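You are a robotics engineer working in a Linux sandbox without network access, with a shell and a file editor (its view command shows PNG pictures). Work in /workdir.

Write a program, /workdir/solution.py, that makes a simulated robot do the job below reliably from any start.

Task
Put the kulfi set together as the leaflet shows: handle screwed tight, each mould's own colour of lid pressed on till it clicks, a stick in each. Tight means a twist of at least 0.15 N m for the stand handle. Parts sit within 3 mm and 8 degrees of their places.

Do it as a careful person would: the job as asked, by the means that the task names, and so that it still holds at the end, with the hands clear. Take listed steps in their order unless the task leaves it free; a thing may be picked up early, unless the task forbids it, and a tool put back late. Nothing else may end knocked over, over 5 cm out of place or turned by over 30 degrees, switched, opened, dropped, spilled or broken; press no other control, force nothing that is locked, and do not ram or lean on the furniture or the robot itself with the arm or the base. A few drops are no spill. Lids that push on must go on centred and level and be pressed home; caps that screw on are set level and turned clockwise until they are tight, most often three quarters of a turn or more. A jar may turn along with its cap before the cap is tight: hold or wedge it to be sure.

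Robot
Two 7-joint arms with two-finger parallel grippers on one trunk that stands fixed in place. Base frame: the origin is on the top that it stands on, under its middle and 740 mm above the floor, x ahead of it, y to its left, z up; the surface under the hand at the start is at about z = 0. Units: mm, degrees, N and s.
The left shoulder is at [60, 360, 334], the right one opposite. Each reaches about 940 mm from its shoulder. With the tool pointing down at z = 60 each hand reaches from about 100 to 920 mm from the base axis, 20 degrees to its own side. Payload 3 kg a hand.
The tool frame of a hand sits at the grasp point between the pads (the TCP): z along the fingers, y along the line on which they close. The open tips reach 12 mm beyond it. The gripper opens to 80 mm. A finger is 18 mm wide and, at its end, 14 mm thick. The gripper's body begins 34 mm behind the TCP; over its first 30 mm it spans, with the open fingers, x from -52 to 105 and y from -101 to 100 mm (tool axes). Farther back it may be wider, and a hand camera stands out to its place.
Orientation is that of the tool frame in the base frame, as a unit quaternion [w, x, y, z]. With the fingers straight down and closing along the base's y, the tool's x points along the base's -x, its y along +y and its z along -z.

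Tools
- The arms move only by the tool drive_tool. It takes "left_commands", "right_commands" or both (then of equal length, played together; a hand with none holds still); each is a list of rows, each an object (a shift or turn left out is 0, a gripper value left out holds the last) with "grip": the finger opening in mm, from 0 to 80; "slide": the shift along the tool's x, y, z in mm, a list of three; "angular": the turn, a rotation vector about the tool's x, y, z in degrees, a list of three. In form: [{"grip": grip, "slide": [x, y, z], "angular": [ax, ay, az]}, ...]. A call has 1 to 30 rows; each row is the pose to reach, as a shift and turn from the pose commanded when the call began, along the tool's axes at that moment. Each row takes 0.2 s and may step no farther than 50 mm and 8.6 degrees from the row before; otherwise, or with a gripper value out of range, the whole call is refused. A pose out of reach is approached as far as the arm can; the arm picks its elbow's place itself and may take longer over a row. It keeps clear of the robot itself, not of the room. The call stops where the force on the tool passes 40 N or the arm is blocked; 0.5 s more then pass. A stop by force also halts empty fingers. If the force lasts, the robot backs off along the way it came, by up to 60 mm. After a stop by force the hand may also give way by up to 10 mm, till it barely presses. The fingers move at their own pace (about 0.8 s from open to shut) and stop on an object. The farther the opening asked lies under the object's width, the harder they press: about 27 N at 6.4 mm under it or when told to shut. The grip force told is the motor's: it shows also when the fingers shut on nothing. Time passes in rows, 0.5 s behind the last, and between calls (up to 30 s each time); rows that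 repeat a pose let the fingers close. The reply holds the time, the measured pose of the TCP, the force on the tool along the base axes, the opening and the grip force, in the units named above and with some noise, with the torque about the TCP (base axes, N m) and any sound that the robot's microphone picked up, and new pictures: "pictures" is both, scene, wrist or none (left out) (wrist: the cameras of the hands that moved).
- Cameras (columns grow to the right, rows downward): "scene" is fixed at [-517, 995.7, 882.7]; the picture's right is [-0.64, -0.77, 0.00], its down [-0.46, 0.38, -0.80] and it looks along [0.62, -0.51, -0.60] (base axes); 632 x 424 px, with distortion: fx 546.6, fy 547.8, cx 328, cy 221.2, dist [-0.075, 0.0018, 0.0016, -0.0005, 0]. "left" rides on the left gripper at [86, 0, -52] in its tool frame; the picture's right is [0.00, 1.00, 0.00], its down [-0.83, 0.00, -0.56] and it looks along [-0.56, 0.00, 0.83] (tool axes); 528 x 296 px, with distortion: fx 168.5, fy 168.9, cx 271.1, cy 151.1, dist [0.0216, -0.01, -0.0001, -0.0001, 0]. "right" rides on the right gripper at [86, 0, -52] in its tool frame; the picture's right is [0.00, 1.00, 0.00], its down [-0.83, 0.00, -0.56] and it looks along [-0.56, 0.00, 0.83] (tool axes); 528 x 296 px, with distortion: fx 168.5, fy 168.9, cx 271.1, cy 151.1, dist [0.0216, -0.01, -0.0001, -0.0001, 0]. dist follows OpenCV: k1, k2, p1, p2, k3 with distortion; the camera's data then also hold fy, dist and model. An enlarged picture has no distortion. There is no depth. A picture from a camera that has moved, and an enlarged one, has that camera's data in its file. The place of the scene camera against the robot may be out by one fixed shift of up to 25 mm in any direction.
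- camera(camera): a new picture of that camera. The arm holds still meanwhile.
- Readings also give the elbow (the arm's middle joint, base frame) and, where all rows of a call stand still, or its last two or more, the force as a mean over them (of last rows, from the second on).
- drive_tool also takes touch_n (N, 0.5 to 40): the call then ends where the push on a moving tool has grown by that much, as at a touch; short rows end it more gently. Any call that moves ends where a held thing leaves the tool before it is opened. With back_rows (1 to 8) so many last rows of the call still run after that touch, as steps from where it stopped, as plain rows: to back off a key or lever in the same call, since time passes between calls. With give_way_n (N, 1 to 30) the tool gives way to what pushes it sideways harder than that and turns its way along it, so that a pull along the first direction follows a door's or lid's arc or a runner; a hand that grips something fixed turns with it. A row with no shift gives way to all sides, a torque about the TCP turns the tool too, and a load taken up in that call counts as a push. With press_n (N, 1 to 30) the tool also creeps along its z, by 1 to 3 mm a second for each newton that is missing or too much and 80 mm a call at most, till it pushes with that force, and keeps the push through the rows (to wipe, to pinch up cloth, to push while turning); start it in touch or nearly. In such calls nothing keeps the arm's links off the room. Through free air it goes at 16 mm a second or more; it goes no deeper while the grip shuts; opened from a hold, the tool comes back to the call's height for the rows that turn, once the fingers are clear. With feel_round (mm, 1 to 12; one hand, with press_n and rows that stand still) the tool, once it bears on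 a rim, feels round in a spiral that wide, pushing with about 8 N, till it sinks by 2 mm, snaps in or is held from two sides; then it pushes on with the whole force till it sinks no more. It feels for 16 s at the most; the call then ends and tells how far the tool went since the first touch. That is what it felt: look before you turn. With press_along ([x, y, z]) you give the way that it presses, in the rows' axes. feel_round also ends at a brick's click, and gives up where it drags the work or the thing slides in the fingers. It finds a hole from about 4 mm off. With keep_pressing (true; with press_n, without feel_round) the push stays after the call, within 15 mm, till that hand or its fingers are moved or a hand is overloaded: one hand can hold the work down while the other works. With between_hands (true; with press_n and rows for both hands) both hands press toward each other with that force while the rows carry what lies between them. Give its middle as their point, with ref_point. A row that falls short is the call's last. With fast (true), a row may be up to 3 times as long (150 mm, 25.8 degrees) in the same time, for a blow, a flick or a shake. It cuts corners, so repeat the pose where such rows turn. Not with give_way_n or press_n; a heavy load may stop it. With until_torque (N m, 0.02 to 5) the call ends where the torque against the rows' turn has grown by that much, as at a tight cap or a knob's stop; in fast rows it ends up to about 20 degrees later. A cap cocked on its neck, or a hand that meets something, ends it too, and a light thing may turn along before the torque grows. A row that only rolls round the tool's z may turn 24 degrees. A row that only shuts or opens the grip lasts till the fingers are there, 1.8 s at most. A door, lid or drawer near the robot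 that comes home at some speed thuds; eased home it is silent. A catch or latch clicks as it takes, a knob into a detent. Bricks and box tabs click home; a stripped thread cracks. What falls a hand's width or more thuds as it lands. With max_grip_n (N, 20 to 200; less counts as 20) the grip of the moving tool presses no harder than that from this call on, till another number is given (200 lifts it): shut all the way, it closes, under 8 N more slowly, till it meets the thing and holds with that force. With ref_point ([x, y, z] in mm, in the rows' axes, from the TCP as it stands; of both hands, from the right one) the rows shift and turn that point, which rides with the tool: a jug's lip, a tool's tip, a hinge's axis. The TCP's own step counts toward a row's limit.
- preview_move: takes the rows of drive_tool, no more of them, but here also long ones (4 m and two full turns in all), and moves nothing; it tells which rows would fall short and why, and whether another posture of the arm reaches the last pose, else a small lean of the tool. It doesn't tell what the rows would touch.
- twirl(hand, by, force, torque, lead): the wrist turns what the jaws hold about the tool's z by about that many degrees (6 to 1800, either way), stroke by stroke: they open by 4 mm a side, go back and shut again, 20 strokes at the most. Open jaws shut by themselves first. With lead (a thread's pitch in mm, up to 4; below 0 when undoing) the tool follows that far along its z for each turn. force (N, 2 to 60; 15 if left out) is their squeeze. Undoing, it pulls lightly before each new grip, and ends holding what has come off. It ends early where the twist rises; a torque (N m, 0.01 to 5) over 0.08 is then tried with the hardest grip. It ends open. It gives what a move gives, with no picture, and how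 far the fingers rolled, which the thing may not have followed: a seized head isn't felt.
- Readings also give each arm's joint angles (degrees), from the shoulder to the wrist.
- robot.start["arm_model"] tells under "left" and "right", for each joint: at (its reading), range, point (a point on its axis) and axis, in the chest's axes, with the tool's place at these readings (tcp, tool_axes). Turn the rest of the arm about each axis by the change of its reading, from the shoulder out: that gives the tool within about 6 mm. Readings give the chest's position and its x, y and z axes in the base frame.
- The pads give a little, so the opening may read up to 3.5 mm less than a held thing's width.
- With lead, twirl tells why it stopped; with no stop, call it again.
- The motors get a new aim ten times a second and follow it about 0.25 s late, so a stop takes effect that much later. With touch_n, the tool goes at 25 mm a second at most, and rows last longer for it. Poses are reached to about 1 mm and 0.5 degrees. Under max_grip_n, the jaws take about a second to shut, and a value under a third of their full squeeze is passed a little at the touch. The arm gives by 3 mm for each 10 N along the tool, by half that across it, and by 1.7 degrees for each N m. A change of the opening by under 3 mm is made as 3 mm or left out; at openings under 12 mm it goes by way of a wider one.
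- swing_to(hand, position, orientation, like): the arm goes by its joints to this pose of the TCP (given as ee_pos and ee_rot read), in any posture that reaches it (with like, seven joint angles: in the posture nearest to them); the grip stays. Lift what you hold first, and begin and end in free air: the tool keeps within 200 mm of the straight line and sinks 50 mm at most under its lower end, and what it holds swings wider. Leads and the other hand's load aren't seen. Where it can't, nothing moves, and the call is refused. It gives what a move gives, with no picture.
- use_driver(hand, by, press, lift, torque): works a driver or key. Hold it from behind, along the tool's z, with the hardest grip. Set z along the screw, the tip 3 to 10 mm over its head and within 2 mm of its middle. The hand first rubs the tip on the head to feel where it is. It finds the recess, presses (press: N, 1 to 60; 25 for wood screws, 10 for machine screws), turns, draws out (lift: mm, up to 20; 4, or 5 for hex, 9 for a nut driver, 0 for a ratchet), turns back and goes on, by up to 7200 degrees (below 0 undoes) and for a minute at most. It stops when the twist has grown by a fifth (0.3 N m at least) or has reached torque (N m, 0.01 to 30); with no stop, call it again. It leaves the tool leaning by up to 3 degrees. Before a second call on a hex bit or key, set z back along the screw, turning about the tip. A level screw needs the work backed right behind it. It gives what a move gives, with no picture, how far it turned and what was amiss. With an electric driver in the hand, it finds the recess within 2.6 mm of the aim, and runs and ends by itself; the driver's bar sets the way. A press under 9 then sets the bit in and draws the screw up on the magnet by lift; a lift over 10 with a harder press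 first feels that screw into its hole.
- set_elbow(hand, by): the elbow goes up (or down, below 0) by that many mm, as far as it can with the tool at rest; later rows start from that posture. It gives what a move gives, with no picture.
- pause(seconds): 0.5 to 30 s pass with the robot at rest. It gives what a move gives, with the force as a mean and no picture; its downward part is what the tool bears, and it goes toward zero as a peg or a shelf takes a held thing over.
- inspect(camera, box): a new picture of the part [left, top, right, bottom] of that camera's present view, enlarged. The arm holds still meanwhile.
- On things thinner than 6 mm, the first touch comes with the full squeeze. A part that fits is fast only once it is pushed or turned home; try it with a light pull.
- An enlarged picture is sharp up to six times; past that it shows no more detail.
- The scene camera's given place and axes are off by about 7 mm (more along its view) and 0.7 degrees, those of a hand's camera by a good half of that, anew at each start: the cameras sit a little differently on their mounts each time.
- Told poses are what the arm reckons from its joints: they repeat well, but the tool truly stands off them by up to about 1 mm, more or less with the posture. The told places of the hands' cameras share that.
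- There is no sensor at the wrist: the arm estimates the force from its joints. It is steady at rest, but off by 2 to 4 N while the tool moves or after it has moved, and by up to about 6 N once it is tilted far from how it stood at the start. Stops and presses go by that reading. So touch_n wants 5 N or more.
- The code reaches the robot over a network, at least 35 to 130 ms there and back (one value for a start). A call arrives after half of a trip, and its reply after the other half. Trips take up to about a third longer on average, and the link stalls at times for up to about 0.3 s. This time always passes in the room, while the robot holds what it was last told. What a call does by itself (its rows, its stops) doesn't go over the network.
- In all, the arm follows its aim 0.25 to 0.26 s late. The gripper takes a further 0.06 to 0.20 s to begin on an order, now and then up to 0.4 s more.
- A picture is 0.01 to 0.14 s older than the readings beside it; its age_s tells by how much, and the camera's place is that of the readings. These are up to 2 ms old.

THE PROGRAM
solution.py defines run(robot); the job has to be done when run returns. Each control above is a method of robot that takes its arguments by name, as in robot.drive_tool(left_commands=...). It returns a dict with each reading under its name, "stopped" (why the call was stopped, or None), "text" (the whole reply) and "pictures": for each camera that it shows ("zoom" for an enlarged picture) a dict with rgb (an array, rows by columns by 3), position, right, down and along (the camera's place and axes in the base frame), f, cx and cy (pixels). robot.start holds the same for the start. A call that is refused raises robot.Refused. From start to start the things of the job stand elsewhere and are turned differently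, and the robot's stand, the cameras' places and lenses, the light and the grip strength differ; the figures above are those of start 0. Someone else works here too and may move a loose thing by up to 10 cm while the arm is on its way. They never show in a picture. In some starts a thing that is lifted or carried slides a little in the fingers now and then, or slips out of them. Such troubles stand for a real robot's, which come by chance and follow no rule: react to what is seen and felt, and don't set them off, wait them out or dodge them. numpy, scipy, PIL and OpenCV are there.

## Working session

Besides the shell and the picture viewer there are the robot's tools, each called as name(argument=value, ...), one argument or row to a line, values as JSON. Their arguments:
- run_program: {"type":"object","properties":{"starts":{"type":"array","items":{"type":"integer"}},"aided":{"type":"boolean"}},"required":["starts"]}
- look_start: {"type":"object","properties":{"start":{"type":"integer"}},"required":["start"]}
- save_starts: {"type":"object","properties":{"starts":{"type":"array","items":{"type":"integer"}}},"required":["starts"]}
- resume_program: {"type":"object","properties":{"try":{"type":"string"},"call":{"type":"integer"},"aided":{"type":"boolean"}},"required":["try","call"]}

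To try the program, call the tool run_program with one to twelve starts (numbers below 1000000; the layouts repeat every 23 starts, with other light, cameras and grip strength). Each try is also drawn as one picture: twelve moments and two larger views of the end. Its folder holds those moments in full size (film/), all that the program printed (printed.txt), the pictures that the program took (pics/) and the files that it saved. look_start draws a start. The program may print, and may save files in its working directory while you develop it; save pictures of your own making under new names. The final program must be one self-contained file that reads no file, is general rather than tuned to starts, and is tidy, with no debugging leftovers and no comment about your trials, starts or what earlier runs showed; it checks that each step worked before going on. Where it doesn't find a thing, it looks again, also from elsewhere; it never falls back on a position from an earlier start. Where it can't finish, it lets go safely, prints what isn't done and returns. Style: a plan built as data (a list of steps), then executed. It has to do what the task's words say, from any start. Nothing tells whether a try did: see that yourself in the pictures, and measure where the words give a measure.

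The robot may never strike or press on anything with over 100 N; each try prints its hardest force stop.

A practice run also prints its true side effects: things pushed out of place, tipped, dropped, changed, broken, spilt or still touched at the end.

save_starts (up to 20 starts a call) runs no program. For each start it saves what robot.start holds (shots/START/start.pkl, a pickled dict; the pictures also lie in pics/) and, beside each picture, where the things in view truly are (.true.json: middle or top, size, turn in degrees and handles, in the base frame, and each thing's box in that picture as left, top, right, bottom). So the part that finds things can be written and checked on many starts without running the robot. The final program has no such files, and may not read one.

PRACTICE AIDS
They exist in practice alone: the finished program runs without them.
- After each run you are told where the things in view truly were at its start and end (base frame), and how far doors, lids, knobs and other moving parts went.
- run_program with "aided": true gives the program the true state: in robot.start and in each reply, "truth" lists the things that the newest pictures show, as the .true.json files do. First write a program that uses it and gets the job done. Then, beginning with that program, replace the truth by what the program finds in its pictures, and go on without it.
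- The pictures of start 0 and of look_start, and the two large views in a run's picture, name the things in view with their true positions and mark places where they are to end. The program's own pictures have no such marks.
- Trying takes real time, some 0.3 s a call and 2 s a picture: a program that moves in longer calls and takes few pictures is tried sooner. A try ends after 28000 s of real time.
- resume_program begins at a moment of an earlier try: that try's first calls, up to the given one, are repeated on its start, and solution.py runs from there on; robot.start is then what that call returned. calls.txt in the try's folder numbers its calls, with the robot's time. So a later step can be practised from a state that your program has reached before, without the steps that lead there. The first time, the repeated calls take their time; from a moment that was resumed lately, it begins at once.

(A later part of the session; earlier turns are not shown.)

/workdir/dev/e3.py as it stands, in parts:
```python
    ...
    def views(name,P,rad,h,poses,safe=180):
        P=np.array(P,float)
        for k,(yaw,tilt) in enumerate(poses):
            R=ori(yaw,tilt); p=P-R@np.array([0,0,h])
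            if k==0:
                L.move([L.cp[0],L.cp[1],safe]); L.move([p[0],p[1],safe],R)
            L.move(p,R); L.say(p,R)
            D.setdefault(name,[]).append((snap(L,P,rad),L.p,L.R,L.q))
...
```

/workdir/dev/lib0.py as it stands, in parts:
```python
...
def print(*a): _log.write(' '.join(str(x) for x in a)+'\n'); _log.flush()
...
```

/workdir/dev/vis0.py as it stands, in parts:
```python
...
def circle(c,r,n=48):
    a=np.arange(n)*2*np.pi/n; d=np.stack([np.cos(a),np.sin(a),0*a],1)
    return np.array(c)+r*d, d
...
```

View /workdir/v/a.png

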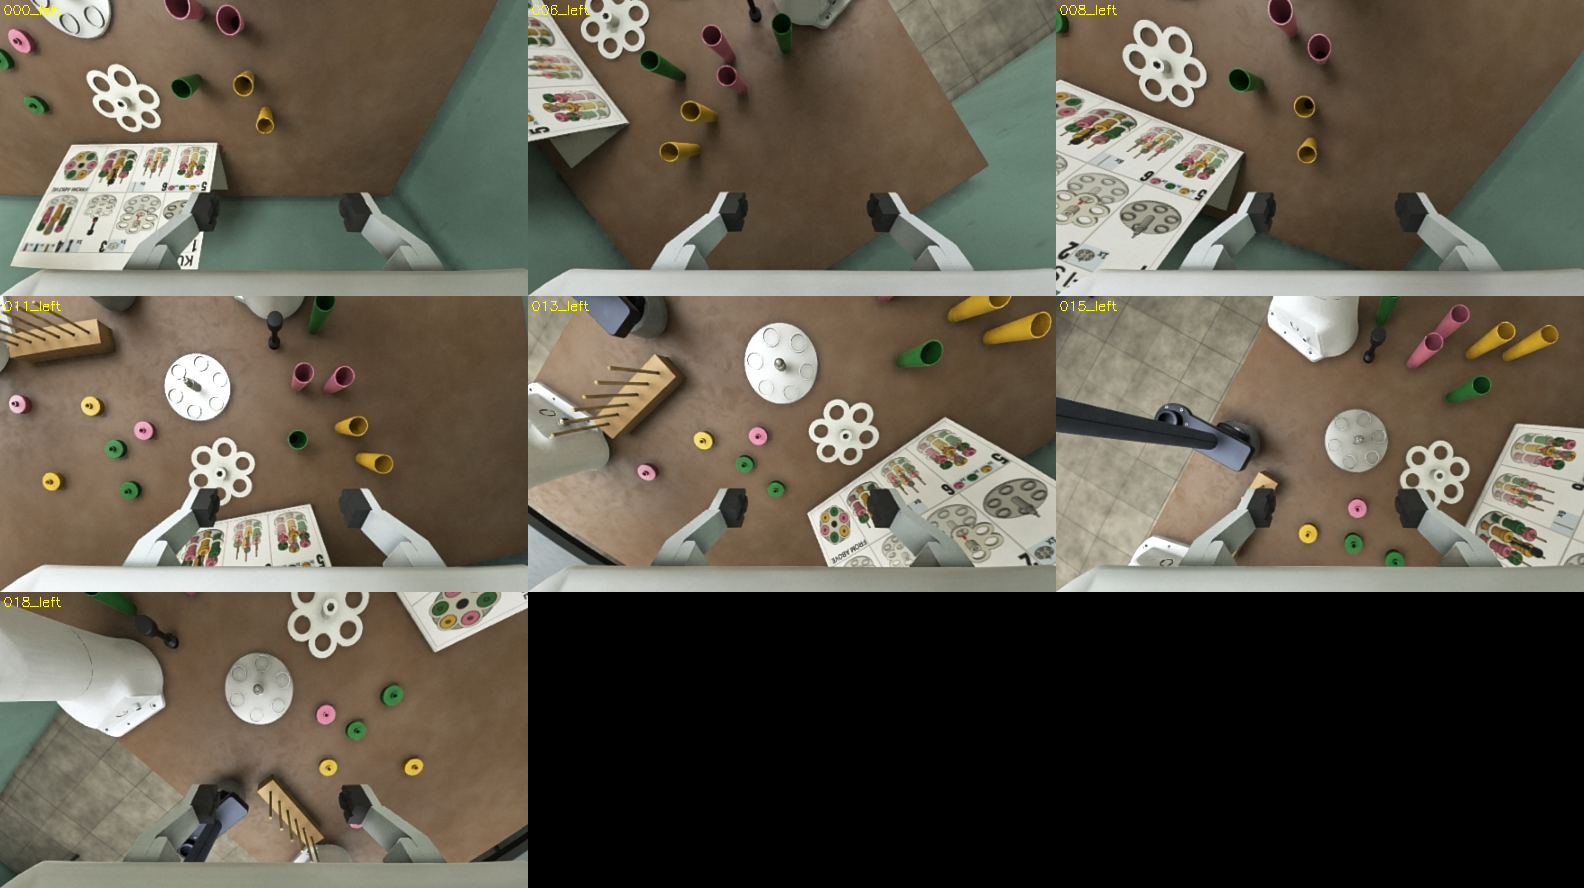

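run_program(
  starts=[0,1,3,4,5,6,7,8,9,10,11],
  aided=true,
)

```text
start 0: the program ran to its end; ended at 19 s after 16 calls; force stops 0; side effects: none; picture: runs/016_start0/film.png
truly, at the start (base frame, mm): kulfi stand base middle [261.0, 387.0, 37.0], turned -85.0 degrees; mould holder middle [452.0, 387.0, 11.0], turned -84.0 degrees; kulfi mould middle [273.0, 545.0, 43.0], turned -53.0 degrees; kulfi mould middle [390.0, 527.0, 43.0], turned -71.0 degrees; bamboo stick middle [106.0, 197.0, 67.0], turned -103.0 degrees; kulfi mould middle [240.0, 625.0, 43.0], turned -78.0 degrees; bamboo stick middle [98.0, 164.0, 67.0], turned -103.0 degrees; kulfi mould middle [382.0, 637.0, 43.0], turned -92.0 degrees; bamboo stick middle [90.0, 131.0, 67.0], turned -103.0 degrees; kulfi mould middle [157.0, 648.0, 43.0], turned -58.0 degrees; bamboo stick middle [82.0, 98.0, 67.0], turned -103.0 degrees; kulfi mould middle [321.0, 645.0, 43.0], turned -121.0 degrees; bamboo stick middle [75.0, 65.0, 67.0], turned -103.0 degrees; stand handle middle [171.0, 535.0, 44.0], turned -50.0 degrees; mould lid middle [359.0, 243.0, 10.0], turned -52.0 degrees; mould lid middle [429.0, 169.0, 10.0], turned -102.0 degrees
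truly, at the end (base frame, mm): kulfi stand base middle [261.0, 387.0, 37.0], turned -85.0 degrees; mould holder middle [452.0, 387.0, 11.0], turned -84.0 degrees; kulfi mould middle [273.0, 545.0, 43.0], turned -53.0 degrees; bamboo stick middle [114.0, 230.0, 67.0], turned -103.0 degrees; kulfi mould middle [390.0, 527.0, 43.0], turned -71.0 degrees; bamboo stick middle [106.0, 197.0, 67.0], turned -103.0 degrees; kulfi mould middle [240.0, 625.0, 43.0], turned -78.0 degrees; bamboo stick middle [98.0, 164.0, 67.0], turned -103.0 degrees; kulfi mould middle [382.0, 637.0, 43.0], turned -92.0 degrees; bamboo stick middle [90.0, 131.0, 67.0], turned -103.0 degrees; kulfi mould middle [157.0, 648.0, 43.0], turned -58.0 degrees; bamboo stick middle [82.0, 98.0, 67.0], turned -103.0 degrees; kulfi mould middle [321.0, 645.0, 43.0], turned -121.0 degrees; bamboo stick middle [75.0, 65.0, 67.0], turned -103.0 degrees; stand handle middle [171.0, 535.0, 44.0], turned -50.0 degrees; mould lid middle [359.0, 243.0, 10.0], turned -52.0 degrees

start 1: the program ran to its end; ended at 21 s after 16 calls; force stops 0; side effects: none; picture: runs/016_start1/film.png
truly, at the start (base frame, mm): kulfi stand base middle [237.0, 322.0, 37.0], turned -124.0 degrees; mould holder middle [455.0, 429.0, 11.0], turned -89.0 degrees; kulfi mould middle [319.0, 512.0, 43.0], turned -126.0 degrees; bamboo stick middle [155.0, 135.0, 67.0], turned -100.0 degrees; kulfi mould middle [250.0, 499.0, 43.0], turned -89.0 degrees; bamboo stick middle [149.0, 102.0, 67.0], turned -100.0 degrees; bamboo stick middle [143.0, 68.0, 67.0], turned -100.0 degrees; kulfi mould middle [275.0, 587.0, 43.0], turned -71.0 degrees; bamboo stick middle [137.0, 35.0, 67.0], turned -100.0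 degrees; kulfi mould middle [383.0, 685.0, 43.0], turned -99.0 degrees; bamboo stick middle [131.0, 1.0, 67.0], turned -100.0 degrees; bamboo stick middle [126.0, -32.0, 67.0], turned -100.0 degrees; mould lid middle [272.0, 109.0, 10.0], turned -55.0 degrees; mould lid middle [360.0, 162.0, 10.0], turned -57.0 degrees; mould lid middle [258.0, 30.0, 10.0], turned -99.0 degrees; mould lid middle [245.0, -70.0, 10.0], turned -60.0 degrees
truly, at the end (base frame, mm): kulfi stand base middle [237.0, 322.0, 37.0], turned -124.0 degrees; mould holder middle [455.0, 429.0, 11.0], turned -89.0 degrees; kulfi mould middle [319.0, 512.0, 43.0], turned -126.0 degrees; bamboo stick middle [155.0, 135.0, 67.0], turned -100.0 degrees; kulfi mould middle [250.0, 499.0, 43.0], turned -89.0 degrees; bamboo stick middle [149.0, 102.0, 67.0], turned -100.0 degrees; bamboo stick middle [143.0, 68.0, 67.0], turned -100.0 degrees; kulfi mould middle [275.0, 587.0, 43.0], turned -71.0 degrees; bamboo stick middle [137.0, 35.0, 67.0], turned -100.0 degrees; kulfi mould middle [383.0, 685.0, 43.0], turned -99.0 degrees; bamboo stick middle [131.0, 1.0, 67.0], turned -100.0 degrees; kulfi mould middle [266.0, 785.0, 43.0], turned -64.0 degrees; bamboo stick middle [126.0, -32.0, 67.0], turned -100.0 degrees; stand handle middle [55.0, 557.0, 44.0], turned -110.0 degrees; mould lid middle [272.0, 109.0, 10.0], turned -55.0 degrees; mould lid middle [360.0, 162.0, 10.0], turned -57.0 degrees

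start 3: the program ran to its end; ended at 17 s after 16 calls; force stops 0; side effects: none; picture: runs/016_start3/film.png
truly, at the start (base frame, mm): kulfi stand base middle [224.0, 332.0, 37.0], turned -98.0 degrees; mould holder middle [432.0, 311.0, 11.0], turned -78.0 degrees; kulfi mould middle [182.0, 476.0, 43.0], turned -62.0 degrees; bamboo stick middle [187.0, 133.0, 67.0], turned -96.0 degrees; kulfi mould middle [395.0, 600.0, 43.0], turned -128.0 degrees; bamboo stick middle [183.0, 99.0, 67.0], turned -96.0 degrees; kulfi mould middle [188.0, 647.0, 43.0], turned -105.0 degrees; bamboo stick middle [180.0, 65.0, 67.0], turned -96.0 degrees; kulfi mould middle [436.0, 679.0, 43.0], turned -57.0 degrees; bamboo stick middle [176.0, 31.0, 67.0], turned -96.0 degrees; kulfi mould middle [199.0, 735.0, 43.0], turned -74.0 degrees; bamboo stick middle [173.0, -3.0, 67.0], turned -96.0 degrees; kulfi mould middle [307.0, 643.0, 43.0], turned -58.0 degrees; bamboo stick middle [169.0, -37.0, 67.0], turned -96.0 degrees; stand handle middle [112.0, 646.0, 44.0], turned -57.0 degrees; mould lid middle [283.0, 199.0, 10.0], turned -96.0 degrees
truly, at the end (base frame, mm): kulfi stand base middle [224.0, 332.0, 37.0], turned -98.0 degrees; mould holder middle [432.0, 311.0, 11.0], turned -78.0 degrees; kulfi mould middle [182.0, 476.0, 43.0], turned -62.0 degrees; bamboo stick middle [187.0, 133.0, 67.0], turned -96.0 degrees; kulfi mould middle [395.0, 600.0, 43.0], turned -128.0 degrees; bamboo stick middle [183.0, 99.0, 67.0], turned -96.0 degrees; kulfi mould middle [188.0, 647.0, 43.0], turned -105.0 degrees; bamboo stick middle [180.0, 65.0, 67.0], turned -96.0 degrees; kulfi mould middle [436.0, 679.0, 43.0], turned -57.0 degrees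; bamboo stick middle [176.0, 31.0, 67.0], turned -96.0 degrees; kulfi mould middle [199.0, 735.0, 43.0], turned -74.0 degrees; bamboo stick middle [173.0, -3.0, 67.0], turned -96.0 degrees; kulfi mould middle [307.0, 643.0, 43.0], turned -58.0 degrees; bamboo stick middle [169.0, -37.0, 67.0], turned -96.0 degrees; stand handle middle [112.0, 646.0, 44.0], turned -57.0 degrees; mould lid middle [283.0, 199.0, 10.0], turned -96.0 degrees

start 4: the program ran to its end; ended at 19 s after 16 calls; force stops 0; side effects: none; picture: runs/016_start4/film.png
truly, at the start (base frame, mm): kulfi stand base middle [238.0, 339.0, 37.0], turned -108.0 degrees; mould holder middle [438.0, 338.0, 11.0], turned -85.0 degrees; kulfi mould middle [179.0, 505.0, 43.0], turned -80.0 degrees; bamboo stick middle [198.0, 131.0, 67.0], turned -110.0 degrees; kulfi mould middle [342.0, 595.0, 43.0], turned -66.0 degrees; bamboo stick middle [187.0, 99.0, 67.0], turned -110.0 degrees; kulfi mould middle [243.0, 527.0, 43.0], turned -61.0 degrees; bamboo stick middle [175.0, 67.0, 67.0], turned -110.0 degrees; kulfi mould middle [241.0, 647.0, 43.0], turned -62.0 degrees; bamboo stick middle [164.0, 35.0, 67.0], turned -110.0 degrees; kulfi mould middle [138.0, 685.0, 43.0], turned -102.0 degrees; bamboo stick middle [152.0, 3.0, 67.0], turned -110.0 degrees; kulfi mould middle [350.0, 747.0, 43.0], turned -68.0 degrees; bamboo stick middle [141.0, -29.0, 67.0], turned -110.0 degrees; stand handle middle [98.0, 567.0, 44.0], turned -83.0 degrees; mould lid middle [303.0, 188.0, 10.0], turned -102.0 degrees
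truly, at the end (base frame, mm): kulfi stand base middle [238.0, 339.0, 37.0], turned -108.0 degrees; mould holder middle [438.0, 338.0, 11.0], turned -85.0 degrees; kulfi mould middle [179.0, 505.0, 43.0], turned -80.0 degrees; bamboo stick middle [198.0, 131.0, 67.0], turned -110.0 degrees; kulfi mould middle [342.0, 595.0, 43.0], turned -66.0 degrees; bamboo stick middle [187.0, 99.0, 67.0], turned -110.0 degrees; kulfi mould middle [243.0, 527.0, 43.0], turned -61.0 degrees; bamboo stick middle [175.0, 67.0, 67.0], turned -110.0 degrees; kulfi mould middle [241.0, 647.0, 43.0], turned -62.0 degrees; bamboo stick middle [164.0, 35.0, 67.0], turned -110.0 degrees; kulfi mould middle [138.0, 685.0, 43.0], turned -102.0 degrees; bamboo stick middle [152.0, 3.0, 67.0], turned -110.0 degrees; kulfi mould middle [350.0, 747.0, 43.0], turned -68.0 degrees; bamboo stick middle [141.0, -29.0, 67.0], turned -110.0 degrees; stand handle middle [98.0, 567.0, 44.0], turned -83.0 degrees; mould lid middle [303.0, 188.0, 10.0], turned -102.0 degrees

start 5: the program ran to its end; ended at 18 s after 16 calls; force stops 0; side effects: none; picture: runs/016_start5/film.png
truly, at the start (base frame, mm): kulfi stand base middle [237.0, 359.0, 37.0], turned -72.0 degrees; mould holder middle [443.0, 253.0, 11.0], turned -87.0 degrees; kulfi mould middle [313.0, 525.0, 43.0], turned -119.0 degrees; bamboo stick middle [165.0, 138.0, 67.0], turned -81.0 degrees; kulfi mould middle [435.0, 536.0, 43.0], turned -78.0 degrees; bamboo stick middle [170.0, 104.0, 67.0], turned -81.0 degrees; kulfi mould middle [264.0, 638.0, 43.0], turned -71.0 degrees; bamboo stick middle [176.0, 71.0, 67.0], turned -81.0 degrees; kulfi mould middle [390.0, 669.0, 43.0], turned -89.0 degrees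; bamboo stick middle [181.0, 37.0, 67.0], turned -81.0 degrees; kulfi mould middle [222.0, 774.0, 43.0], turned -119.0 degrees; bamboo stick middle [187.0, 4.0, 67.0], turned -81.0 degrees; kulfi mould middle [378.0, 744.0, 43.0], turned -51.0 degrees; bamboo stick middle [192.0, -30.0, 67.0], turned -81.0 degrees; mould lid middle [275.0, 134.0, 10.0], turned -71.0 degrees; mould lid middle [392.0, 107.0, 10.0], turned -84.0 degrees
truly, at the end (base frame, mm): kulfi stand base middle [237.0, 359.0, 37.0], turned -72.0 degrees; mould holder middle [443.0, 253.0, 11.0], turned -87.0 degrees; kulfi mould middle [313.0, 525.0, 43.0], turned -119.0 degrees; bamboo stick middle [165.0, 138.0, 67.0], turned -81.0 degrees; kulfi mould middle [435.0, 536.0, 43.0], turned -78.0 degrees; bamboo stick middle [170.0, 104.0, 67.0], turned -81.0 degrees; kulfi mould middle [264.0, 638.0, 43.0], turned -71.0 degrees; bamboo stick middle [176.0, 71.0, 67.0], turned -81.0 degrees; kulfi mould middle [390.0, 669.0, 43.0], turned -89.0 degrees; bamboo stick middle [181.0, 37.0, 67.0], turned -81.0 degrees; kulfi mould middle [222.0, 774.0, 43.0], turned -119.0 degrees; bamboo stick middle [187.0, 4.0, 67.0], turned -81.0 degrees; kulfi mould middle [378.0, 744.0, 43.0], turned -51.0 degrees; bamboo stick middle [192.0, -30.0, 67.0], turned -81.0 degrees; stand handle middle [101.0, 554.0, 44.0], turned -122.0 degrees; mould lid middle [275.0, 134.0, 10.0], turned -71.0 degrees

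start 6: the program ran to its end; ended at 18 s after 16 calls; force stops 0; side effects: none; picture: runs/016_start6/film.png
truly, at the start (base frame, mm): kulfi stand base middle [233.0, 279.0, 37.0], turned -98.0 degrees; mould holder middle [459.0, 285.0, 11.0], turned -89.0 degrees; kulfi mould middle [250.0, 472.0, 43.0], turned -101.0 degrees; bamboo stick middle [153.0, -25.0, 67.0], turned -101.0 degrees; kulfi mould middle [344.0, 432.0, 43.0], turned -61.0 degrees; bamboo stick middle [146.0, -59.0, 67.0], turned -101.0 degrees; bamboo stick middle [140.0, -92.0, 67.0], turned -101.0 degrees; kulfi mould middle [269.0, 557.0, 43.0], turned -111.0 degrees; bamboo stick middle [133.0, -125.0, 67.0], turned -101.0 degrees; kulfi mould middle [371.0, 555.0, 43.0], turned -100.0 degrees; bamboo stick middle [126.0, -158.0, 67.0], turned -101.0 degrees; kulfi mould middle [318.0, 692.0, 43.0], turned -110.0 degrees; bamboo stick middle [119.0, -192.0, 67.0], turned -101.0 degrees; mould lid middle [138.0, 105.0, 10.0], turned -119.0 degrees; mould lid middle [327.0, 50.0, 10.0], turned -67.0 degrees; mould lid middle [233.0, -60.0, 10.0], turned -70.0 degrees
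truly, at the end (base frame, mm): kulfi stand base middle [233.0, 279.0, 37.0], turned -98.0 degrees; mould holder middle [459.0, 285.0, 11.0], turned -89.0 degrees; kulfi mould middle [250.0, 472.0, 43.0], turned -101.0 degrees; bamboo stick middle [153.0, -25.0, 67.0], turned -101.0 degrees; kulfi mould middle [344.0, 432.0, 43.0], turned -61.0 degrees; bamboo stick middle [146.0, -59.0, 67.0], turned -101.0 degrees; bamboo stick middle [140.0, -92.0, 67.0], turned -101.0 degrees; kulfi mould middle [269.0, 557.0, 43.0], turned -111.0 degrees; bamboo stick middle [133.0, -125.0, 67.0], turned -101.0 degrees; kulfi mould middle [371.0, 555.0, 43.0], turned -100.0 degrees; bamboo stick middle [126.0, -158.0, 67.0], turned -101.0 degrees; kulfi mould middle [318.0, 692.0, 43.0], turned -110.0 degrees; bamboo stick middle [119.0, -192.0, 67.0], turned -101.0 degrees; mould lid middle [138.0, 105.0, 10.0], turned -119.0 degrees; mould lid middle [327.0, 50.0, 10.0], turned -67.0 degrees; mould lid middle [233.0, -60.0, 10.0], turned -70.0 degrees

start 7: the program ran to its end; ended at 19 s after 16 calls; force stops 0; side effects: none; picture: runs/016_start7/film.png
truly, at the start (base frame, mm): kulfi stand base middle [229.0, 226.0, 37.0], turned -89.0 degrees; mould holder middle [423.0, 321.0, 11.0], turned -88.0 degrees; kulfi mould middle [226.0, 361.0, 43.0], turned -83.0 degrees; bamboo stick middle [126.0, 37.0, 67.0], turned -79.0 degrees; kulfi mould middle [376.0, 510.0, 43.0], turned -90.0 degrees; bamboo stick middle [132.0, 4.0, 67.0], turned -79.0 degrees; kulfi mould middle [300.0, 436.0, 43.0], turned -69.0 degrees; bamboo stick middle [139.0, -29.0, 67.0], turned -79.0 degrees; kulfi mould middle [292.0, 549.0, 43.0], turned -112.0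 degrees; bamboo stick middle [145.0, -63.0, 67.0], turned -79.0 degrees; bamboo stick middle [151.0, -96.0, 67.0], turned -79.0 degrees; kulfi mould middle [212.0, 623.0, 43.0], turned -72.0 degrees; bamboo stick middle [158.0, -130.0, 67.0], turned -79.0 degrees; mould lid middle [227.0, 37.0, 10.0], turned -93.0 degrees; mould lid middle [415.0, 40.0, 10.0], turned -74.0 degrees; mould lid middle [270.0, -58.0, 10.0], turned -82.0 degrees
truly, at the end (base frame, mm): kulfi stand base middle [229.0, 226.0, 37.0], turned -89.0 degrees; mould holder middle [423.0, 321.0, 11.0], turned -88.0 degrees; kulfi mould middle [226.0, 361.0, 43.0], turned -83.0 degrees; bamboo stick middle [126.0, 37.0, 67.0], turned -79.0 degrees; kulfi mould middle [376.0, 510.0, 43.0], turned -90.0 degrees; bamboo stick middle [132.0, 4.0, 67.0], turned -79.0 degrees; kulfi mould middle [300.0, 436.0, 43.0], turned -69.0 degrees; bamboo stick middle [139.0, -29.0, 67.0], turned -79.0 degrees; kulfi mould middle [292.0, 549.0, 43.0], turned -112.0 degrees; bamboo stick middle [145.0, -63.0, 67.0], turned -79.0 degrees; kulfi mould middle [147.0, 663.0, 43.0], turned -126.0 degrees; bamboo stick middle [151.0, -96.0, 67.0], turned -79.0 degrees; kulfi mould middle [212.0, 623.0, 43.0], turned -72.0 degrees; bamboo stick middle [158.0, -130.0, 67.0], turned -79.0 degrees; mould lid middle [227.0, 37.0, 10.0], turned -93.0 degrees; mould lid middle [415.0, 40.0, 10.0], turned -74.0 degrees

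start 8: the program ran to its end; ended at 19 s after 16 calls; force stops 0; side effects: none; picture: runs/016_start8/film.png
truly, at the start (base frame, mm): kulfi stand base middle [228.0, 145.0, 37.0], turned -86.0 degrees; mould holder middle [429.0, 165.0, 11.0], turned -83.0 degrees; kulfi mould middle [389.0, 305.0, 43.0], turned -73.0 degrees; bamboo stick middle [103.0, -90.0, 67.0], turned -64.0 degrees; kulfi mould middle [298.0, 332.0, 43.0], turned -67.0 degrees; bamboo stick middle [118.0, -120.0, 67.0], turned -64.0 degrees; kulfi mould middle [280.0, 422.0, 43.0], turned -97.0 degrees; bamboo stick middle [132.0, -151.0, 67.0], turned -64.0 degrees; kulfi mould middle [461.0, 430.0, 43.0], turned -51.0 degrees; bamboo stick middle [147.0, -181.0, 67.0], turned -64.0 degrees; kulfi mould middle [245.0, 536.0, 43.0], turned -53.0 degrees; bamboo stick middle [162.0, -212.0, 67.0], turned -64.0 degrees; kulfi mould middle [369.0, 549.0, 43.0], turned -94.0 degrees; bamboo stick middle [177.0, -243.0, 67.0], turned -64.0 degrees; mould lid middle [353.0, 1.0, 10.0], turned -84.0 degrees; mould lid middle [428.0, 8.0, 10.0], turned -105.0 degrees
truly, at the end (base frame, mm): kulfi stand base middle [228.0, 145.0, 37.0], turned -86.0 degrees; mould holder middle [429.0, 165.0, 11.0], turned -83.0 degrees; kulfi mould middle [389.0, 305.0, 43.0], turned -73.0 degrees; bamboo stick middle [103.0, -90.0, 67.0], turned -64.0 degrees; kulfi mould middle [298.0, 332.0, 43.0], turned -67.0 degrees; bamboo stick middle [118.0, -120.0, 67.0], turned -64.0 degrees; kulfi mould middle [280.0, 422.0, 43.0], turned -97.0 degrees; bamboo stick middle [132.0, -151.0, 67.0], turned -64.0 degrees; kulfi mould middle [461.0, 430.0, 43.0], turned -51.0 degrees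; bamboo stick middle [147.0, -181.0, 67.0], turned -64.0 degrees; kulfi mould middle [245.0, 536.0, 43.0], turned -53.0 degrees; bamboo stick middle [162.0, -212.0, 67.0], turned -64.0 degrees; kulfi mould middle [369.0, 549.0, 43.0], turned -94.0 degrees; bamboo stick middle [177.0, -243.0, 67.0], turned -64.0 degrees; stand handle middle [185.0, 466.0, 44.0], turned -123.0 degrees; mould lid middle [353.0, 1.0, 10.0], turned -84.0 degrees

start 9: the program ran to its end; ended at 18 s after 16 calls; force stops 0; side effects: none; picture: runs/016_start9/film.png
truly, at the start (base frame, mm): kulfi stand base middle [233.0, 271.0, 37.0], turned -59.0 degrees; mould holder middle [451.0, 235.0, 11.0], turned -86.0 degrees; bamboo stick middle [199.0, 82.0, 67.0], turned -104.0 degrees; kulfi mould middle [464.0, 446.0, 43.0], turned -98.0 degrees; bamboo stick middle [191.0, 49.0, 67.0], turned -104.0 degrees; bamboo stick middle [183.0, 16.0, 67.0], turned -104.0 degrees; kulfi mould middle [370.0, 507.0, 43.0], turned -80.0 degrees; bamboo stick middle [175.0, -17.0, 67.0], turned -104.0 degrees; kulfi mould middle [248.0, 538.0, 43.0], turned -99.0 degrees; bamboo stick middle [167.0, -50.0, 67.0], turned -104.0 degrees; kulfi mould middle [301.0, 624.0, 43.0], turned -86.0 degrees; bamboo stick middle [159.0, -83.0, 67.0], turned -104.0 degrees; mould lid middle [319.0, 108.0, 10.0], turned -118.0 degrees; mould lid middle [359.0, 27.0, 10.0], turned -103.0 degrees; mould lid middle [273.0, -73.0, 10.0], turned -109.0 degrees; mould lid middle [232.0, -161.0, 10.0], turned -64.0 degrees
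truly, at the end (base frame, mm): kulfi stand base middle [233.0, 271.0, 37.0], turned -59.0 degrees; mould holder middle [451.0, 235.0, 11.0], turned -86.0 degrees; kulfi mould middle [147.0, 469.0, 43.0], turned -89.0 degrees; bamboo stick middle [199.0, 82.0, 67.0], turned -104.0 degrees; kulfi mould middle [464.0, 446.0, 43.0], turned -98.0 degrees; bamboo stick middle [191.0, 49.0, 67.0], turned -104.0 degrees; bamboo stick middle [183.0, 16.0, 67.0], turned -104.0 degrees; kulfi mould middle [370.0, 507.0, 43.0], turned -80.0 degrees; bamboo stick middle [175.0, -17.0, 67.0], turned -104.0 degrees; kulfi mould middle [248.0, 538.0, 43.0], turned -99.0 degrees; bamboo stick middle [167.0, -50.0, 67.0], turned -104.0 degrees; kulfi mould middle [301.0, 624.0, 43.0], turned -86.0 degrees; bamboo stick middle [159.0, -83.0, 67.0], turned -104.0 degrees; stand handle middle [76.0, 487.0, 44.0], turned -111.0 degrees; mould lid middle [319.0, 108.0, 10.0], turned -118.0 degrees; mould lid middle [359.0, 27.0, 10.0], turned -103.0 degrees

start 10: the program ran to its end; ended at 19 s after 16 calls; force stops 0; side effects: none; picture: runs/016_start10/film.png
truly, at the start (base frame, mm): kulfi stand base middle [280.0, 317.0, 37.0], turned -105.0 degrees; mould holder middle [351.0, 70.0, 11.0], turned -137.0 degrees; kulfi mould middle [434.0, 405.0, 43.0], turned -148.0 degrees; bamboo stick middle [38.0, 221.0, 67.0], turned -126.0 degrees; kulfi mould middle [522.0, 368.0, 43.0], turned -168.0 degrees; bamboo stick middle [18.0, 194.0, 67.0], turned -126.0 degrees; kulfi mould middle [416.0, 573.0, 43.0], turned -139.0 degrees; bamboo stick middle [-2.0, 166.0, 67.0], turned -126.0 degrees; kulfi mould middle [468.0, 478.0, 43.0], turned -113.0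 degrees; bamboo stick middle [-22.0, 139.0, 67.0], turned -126.0 degrees; kulfi mould middle [494.0, 598.0, 43.0], turned -168.0 degrees; bamboo stick middle [-42.0, 111.0, 67.0], turned -126.0 degrees; kulfi mould middle [565.0, 461.0, 43.0], turned -161.0 degrees; bamboo stick middle [-62.0, 84.0, 67.0], turned -126.0 degrees; stand handle middle [332.0, 607.0, 44.0], turned -103.0 degrees; mould lid middle [173.0, 181.0, 10.0], turned -132.0 degrees
truly, at the end (base frame, mm): kulfi stand base middle [280.0, 317.0, 37.0], turned -105.0 degrees; mould holder middle [351.0, 70.0, 11.0], turned -137.0 degrees; kulfi mould middle [434.0, 405.0, 43.0], turned -148.0 degrees; bamboo stick middle [38.0, 221.0, 67.0], turned -126.0 degrees; kulfi mould middle [522.0, 368.0, 43.0], turned -168.0 degrees; bamboo stick middle [18.0, 194.0, 67.0], turned -126.0 degrees; kulfi mould middle [416.0, 573.0, 43.0], turned -139.0 degrees; bamboo stick middle [-2.0, 166.0, 67.0], turned -126.0 degrees; kulfi mould middle [468.0, 478.0, 43.0], turned -113.0 degrees; bamboo stick middle [-22.0, 139.0, 67.0], turned -126.0 degrees; kulfi mould middle [494.0, 598.0, 43.0], turned -168.0 degrees; bamboo stick middle [-42.0, 111.0, 67.0], turned -126.0 degrees; kulfi mould middle [565.0, 461.0, 43.0], turned -161.0 degrees; bamboo stick middle [-62.0, 84.0, 67.0], turned -126.0 degrees; stand handle middle [332.0, 607.0, 44.0], turned -103.0 degrees; mould lid middle [173.0, 181.0, 10.0], turned -132.0 degrees

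start 11: the program ran to its end; ended at 19 s after 16 calls; force stops 0; side effects: none; picture: runs/016_start11/film.png
truly, at the start (base frame, mm): kulfi stand base middle [356.0, 348.0, 37.0], turned -126.0 degrees; mould holder middle [459.0, 152.0, 11.0], turned -120.0 degrees; kulfi mould middle [412.0, 576.0, 43.0], turned -144.0 degrees; bamboo stick middle [112.0, 219.0, 67.0], turned -147.0 degrees; kulfi mould middle [460.0, 508.0, 43.0], turned -120.0 degrees; bamboo stick middle [84.0, 201.0, 67.0], turned -147.0 degrees; kulfi mould middle [564.0, 529.0, 43.0], turned -129.0 degrees; bamboo stick middle [55.0, 182.0, 67.0], turned -147.0 degrees; kulfi mould middle [710.0, 392.0, 43.0], turned -138.0 degrees; bamboo stick middle [26.0, 164.0, 67.0], turned -147.0 degrees; kulfi mould middle [618.0, 616.0, 43.0], turned -107.0 degrees; bamboo stick middle [-2.0, 146.0, 67.0], turned -147.0 degrees; kulfi mould middle [649.0, 465.0, 43.0], turned -102.0 degrees; bamboo stick middle [-31.0, 127.0, 67.0], turned -147.0 degrees; stand handle middle [490.0, 568.0, 44.0], turned -154.0 degrees; mould lid middle [215.0, 226.0, 10.0], turned -148.0 degrees
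truly, at the end (base frame, mm): kulfi stand base middle [356.0, 348.0, 37.0], turned -126.0 degrees; mould holder middle [459.0, 152.0, 11.0], turned -120.0 degrees; kulfi mould middle [412.0, 576.0, 43.0], turned -144.0 degrees; bamboo stick middle [112.0, 219.0, 67.0], turned -147.0 degrees; kulfi mould middle [460.0, 508.0, 43.0], turned -120.0 degrees; bamboo stick middle [84.0, 201.0, 67.0], turned -147.0 degrees; kulfi mould middle [564.0, 529.0, 43.0], turned -129.0 degrees; bamboo stick middle [55.0, 182.0, 67.0], turned -147.0 degrees; kulfi mould middle [710.0, 392.0, 43.0], turned -138.0 degrees; bamboo stick middle [26.0, 164.0, 67.0], turned -147.0 degrees; kulfi mould middle [618.0, 616.0, 43.0], turned -107.0 degrees; bamboo stick middle [-2.0, 146.0, 67.0], turned -147.0 degrees; kulfi mould middle [649.0, 465.0, 43.0], turned -102.0 degrees; bamboo stick middle [-31.0, 127.0, 67.0], turned -147.0 degrees; stand handle middle [490.0, 568.0, 44.0], turned -154.0 degrees; mould lid middle [215.0, 226.0, 10.0], turned -148.0 degrees
```

```bash
cd /workdir; cat > dev/sv.py <<'E'
import pickle,glob,numpy as np,cv2
def load():
    D={}
    for d in sorted(glob.glob('/workdir/runs/01[56]_start*')):
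        D[int(d.split('start')[1])]=pickle.load(open(d+'/views.pkl','rb'))
    return D
def things(V):
    T={}
    for v in V:
        t=v[4]; t=t['things'] if isinstance(t,dict) else t
        for x in t: T[(x['name'],tuple(x['centre']))]=x
    return list(T.values())
def project(pic,P):
    v=P-pic['position']; z=v@pic['along']; x=v@pic['right']/z; y=v@pic['down']/z
    if 'dist' in pic:
        k1,k2,p1,p2,k3=pic['dist']; r2=x*x+y*y; g=1+k1*r2+k2*r2**2+k3*r2**3
        x,y=x*g+2*p1*x*y+p2*(r2+2*x*x),y*g+p1*(r2+2*y*y)+2*p2*x*y
    return np.stack([pic['f']*x+pic['cx'],pic.get('fy',pic['f'])*y+pic['cy']],-1)
E
cd dev; python3 - <<'E'
from sv import *
D=load()
print(sorted(D))
T=things(D[0]); 
seen=set()
for t in T:
    if t['name'] not in seen: seen.add(t['name']); print(t)
print(type(D[0][0][4]), D[0][0][0].keys())
ims=[D[s][3][0]['rgb'][...,::-1].copy() for s in sorted(D)][:12]
for im,s in zip(ims,sorted(D)): cv2.putText(im,str(s),(3,290),0,.6,(0,0,255),2)
cv2.imwrite('../v/a.png',np.vstack([np.hstack(ims[i:i+3]) for i in range(0,12,3)]))
E
```

```text
[0, 1, 2, 3, 4, 5, 6, 7, 8, 9, 10, 11, 14]
{'name': 'kulfi stand base', 'centre': [261.0, 387.0, 37.0], 'size': [158.0, 158.0, 74.0], 'yaw': -85.0, 'tilt': 0, 'foot_top_z': [0.0, 74.0]}
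{'name': 'mould holder', 'centre': [452.0, 387.0, 11.0], 'size': [172.0, 157.0, 22.0], 'yaw': -84.0, 'tilt': 0, 'foot_top_z': [0.0, 22.0]}
{'name': 'kulfi mould', 'centre': [273.0, 545.0, 43.0], 'size': [38.0, 38.0, 85.0], 'yaw': -53.0, 'tilt': 0, 'foot_top_z': [0.0, 85.0]}
{'name': 'bamboo stick', 'centre': [106.0, 197.0, 67.0], 'size': [6.0, 6.0, 125.0], 'yaw': -103.0, 'tilt': 0, 'foot_top_z': [4.0, 129.0]}
{'name': 'stand handle', 'centre': [171.0, 535.0, 44.0], 'size': [30.0, 30.0, 88.0], 'yaw': -50.0, 'tilt': 0, 'foot_top_z': [0.0, 88.0]}
{'name': 'mould lid', 'centre': [359.0, 243.0, 10.0], 'size': [45.0, 45.0, 19.0], 'yaw': -52.0, 'tilt': 0, 'foot_top_z': [0.0, 19.0]}
<class 'list'> dict_keys(['position', 'right', 'down', 'along', 'f', 'cx', 'cy', 'fy', 'dist', 'model', 'age_s', 'rgb'])
```

View /workdir/v/a.png

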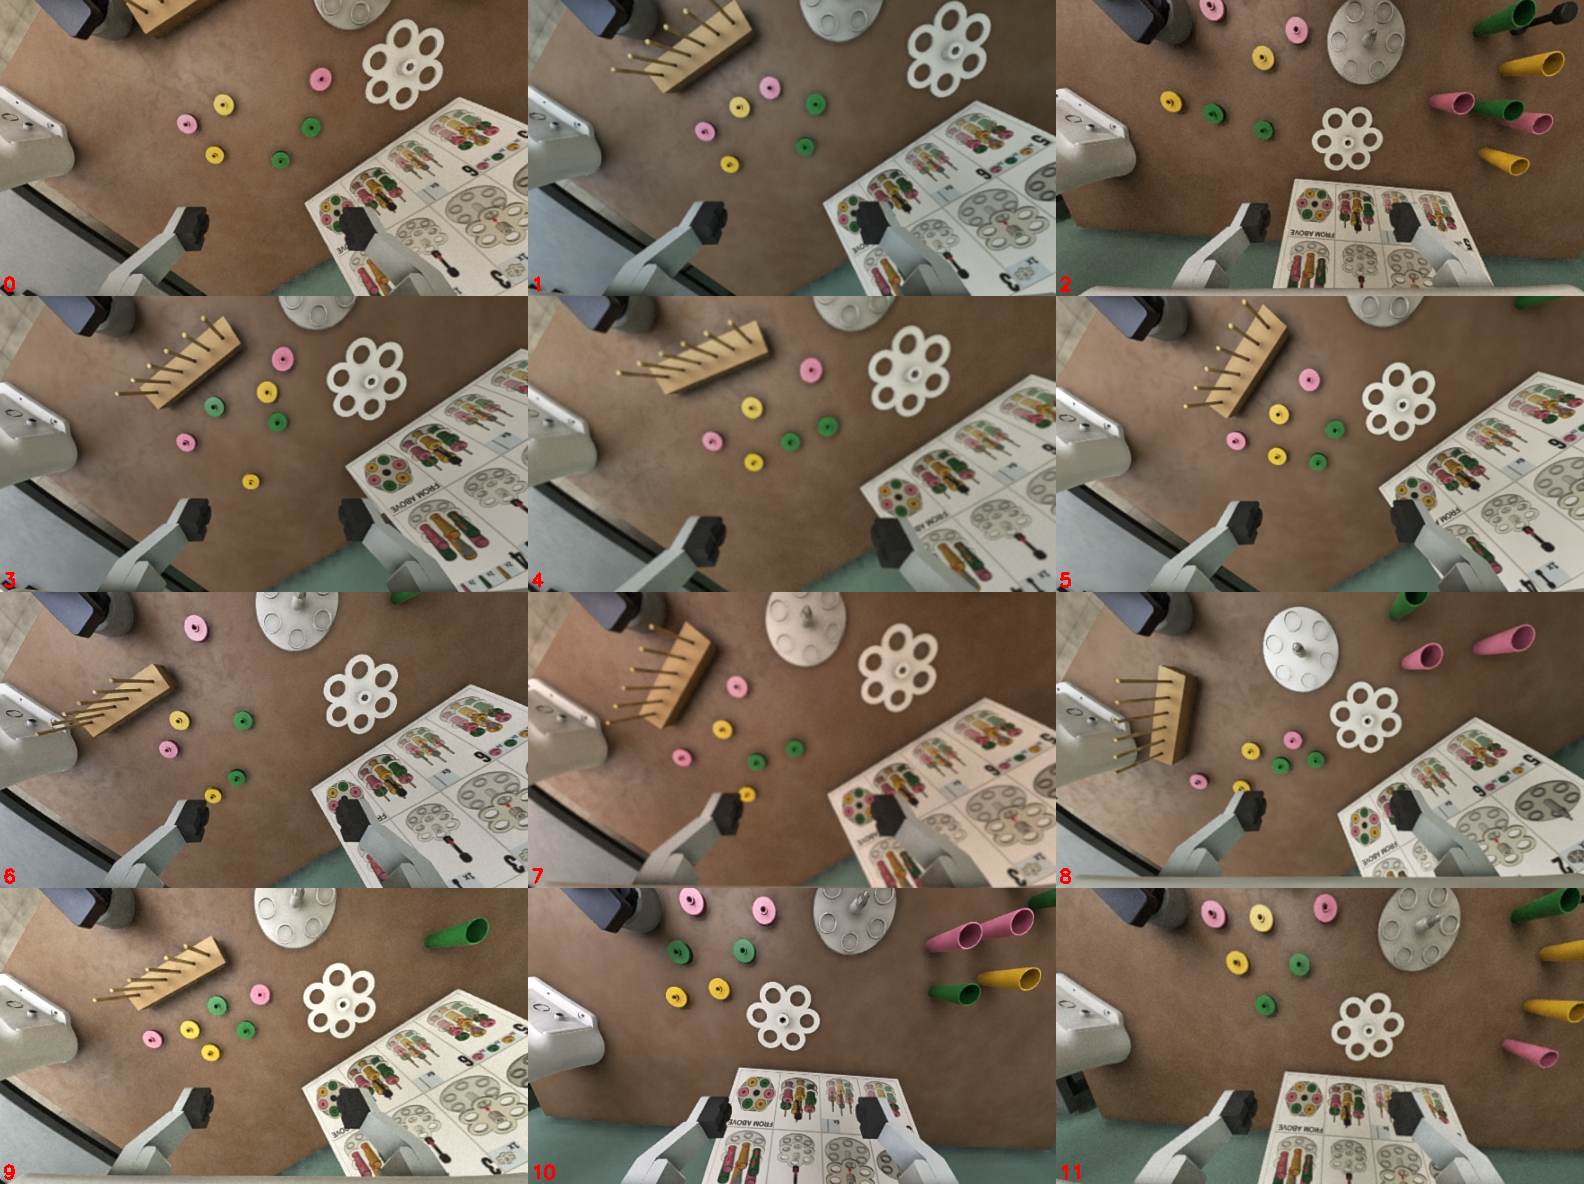

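```bash
cd /workdir/dev; cat > m1.py <<'E'
from sv import *
from scipy.optimize import minimize
D=load()
def proj(pic,P):
    v=P-pic['position']; z=np.maximum(v@pic['along'],1); return np.stack([pic['f']*(v@pic['right'])/z+pic['cx'],pic['fy']*(v@pic['down'])/z+pic['cy']],-1)
def und(pic):
    K=np.array([[pic['f'],0,pic['cx']],[0,pic['fy'],pic['cy']],[0,0,1]]); return cv2.undistort(pic['rgb'],K,np.array(pic['dist'],float))
def rect(pic,O,U,Vv,nu,nv):
    a,b=np.meshgrid(np.arange(nu),np.arange(nv)); uv=project(pic,O+a[...,None]*U+b[...,None]*Vv).astype(np.float32)
    return cv2.remap(pic['rgb'][...,::-1].copy(),uv[...,0],uv[...,1],cv2.INTER_CUBIC)
s=3; ims=[]
for k in (1,2,3):
    ims.append(rect(D[s][k][0],np.array([450,550,0.]),np.array([0,-1.,0]),np.array([1.,0,0]),520,380))
for im in ims:
    for x in range(0,520,50): cv2.line(im,(x,0),(x,8),(0,0,255),1); cv2.putText(im,str(550-x),(x,20),0,.35,(0,255,255),1)
    for y in range(0,380,50): cv2.line(im,(0,y),(8,y),(0,0,255),1); cv2.putText(im,str(450+y),(10,y+4),0,.35,(0,255,255),1)
top=np.hstack(ims)
import glob
sc=[cv2.resize(cv2.imread(f'/workdir/shots/{k}/pics/000_scene.png'),(520,349)) for k in (3,4,9)]
cv2.imwrite('../v/a.png',np.vstack([top,np.hstack(sc)]))
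E
python3 m1.py
```

```text
(no output)
```

View /workdir/v/a.png

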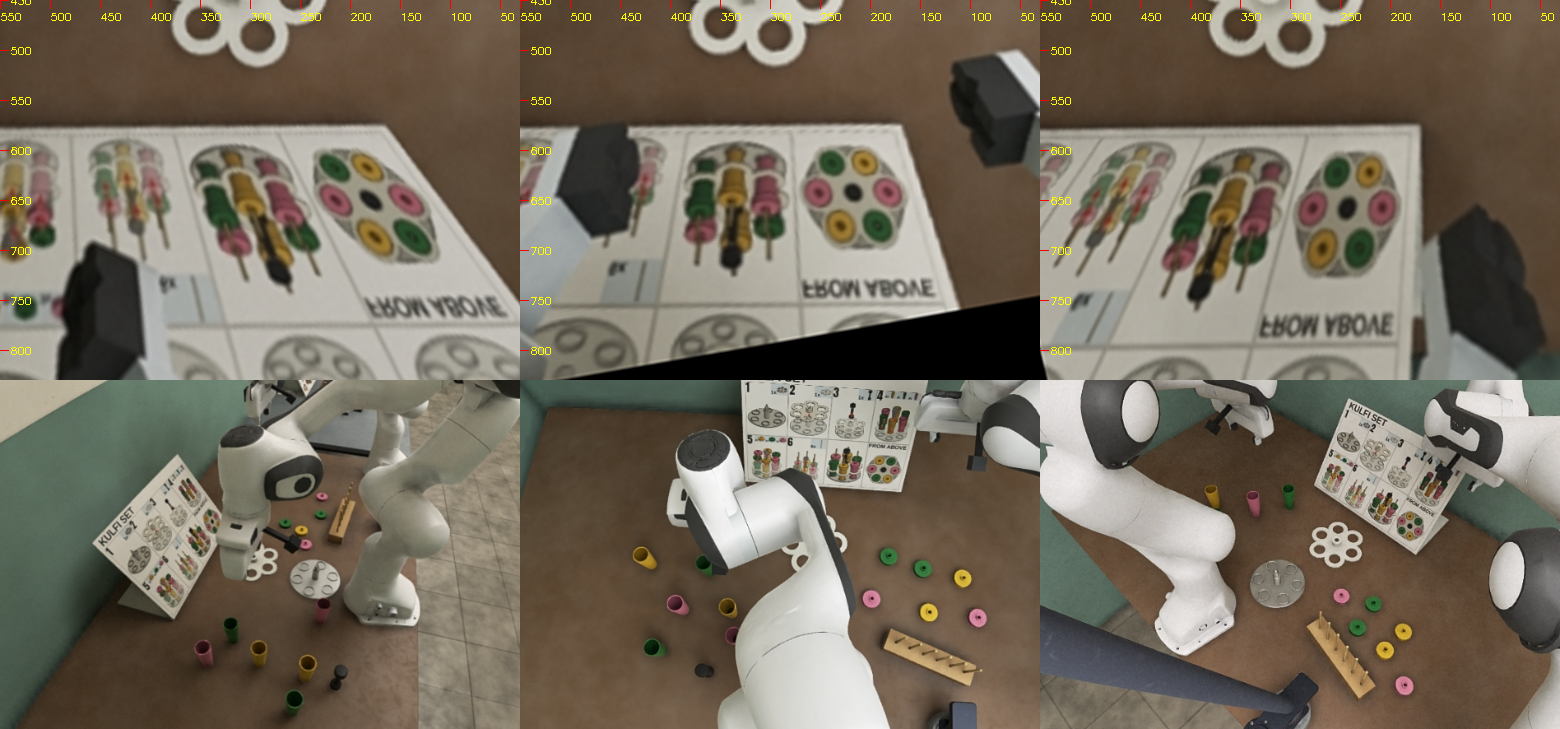

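```bash
cd /workdir/dev; cat > m2.py <<'E'
from sv import *
np.set_printoptions(precision=1,suppress=True)
def ray(pic,u,v):
    K=np.array([[pic['f'],0,pic['cx']],[0,pic['fy'],pic['cy']],[0,0,1]]); x,y=cv2.undistortPoints(np.array([[[u,v]]],float),K,np.array(pic['dist'],float))[0,0]
    return pic['along']+x*pic['right']+y*pic['down']
def hit(pic,u,v,ax,val):
    d=ray(pic,u,v); return pic['position']+d*(val-pic['position'][ax])/d[ax]
k=632/520
p=pickle.load(open('/workdir/shots/3/start.pkl','rb'))['pictures']['scene']
bl=hit(p,173*k,239*k,2,0); print(bl, hit(p,93*k,161*k,1,bl[1]), hit(p,178*k,75*k,1,172), 'rear',hit(p,118*k,223*k,2,0))
p=pickle.load(open('/workdir/shots/9/start.pkl','rb'))['pictures']['scene']
bl=hit(p,275*k,109*k,2,0); print(bl,hit(p,378*k,174*k,2,0), hit(p,309*k,19*k,1,bl[1]))
D=load()
def rect(pic,O,U,Vv,nu,nv):
    a,b=np.meshgrid(np.arange(nu),np.arange(nv)); uv=project(pic,O+a[...,None]*U+b[...,None]*Vv).astype(np.float32)
    return cv2.remap(pic['rgb'][...,::-1].copy(),uv[...,0],uv[...,1],cv2.INTER_CUBIC)
s=3; st=np.array([t['centre'] for t in things(D[s]) if 'stick' in t['name']]); c=st.mean(0); a=np.radians(-96); U=np.array([np.cos(a),np.sin(a),0]); Vv=np.array([U[1],-U[0],0])
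rows=[]
for z in (0,30,40,50):
    r=[]
    for k in (2,3,4,5):
        im=rect(D[s][k][0],np.r_[c[:2],z]-130*U-50*Vv,U/1.5,Vv/1.5,390,150)
        for x in range(-120,121,10): cv2.line(im,(int((x+130)*1.5),0),(int((x+130)*1.5),12 if x%50==0 else 5),(0,255,255),1)
        for x in range(-40,41,10): cv2.line(im,(0,int((x+50)*1.5)),(12 if x%50==0 else 5,int((x+50)*1.5)),(0,255,255),1)
        for i in range(6): cv2.circle(im,(int((130-85+34*i)*1.5),75),1,(0,0,255),-1)
        r.append(im)
    rows.append(np.hstack(r))
cv2.imwrite('../v/a.png',np.vstack(rows))
E
python3 m2.py
```

```text
[572.6 582.2   0. ] [714.5 582.2 276.9] [700.8 172.  277.3] rear [762.1 579.    0. ]
[592.7 436.2   0. ] [594.1  20.5   0. ] [746.7 436.2 270.2]
```

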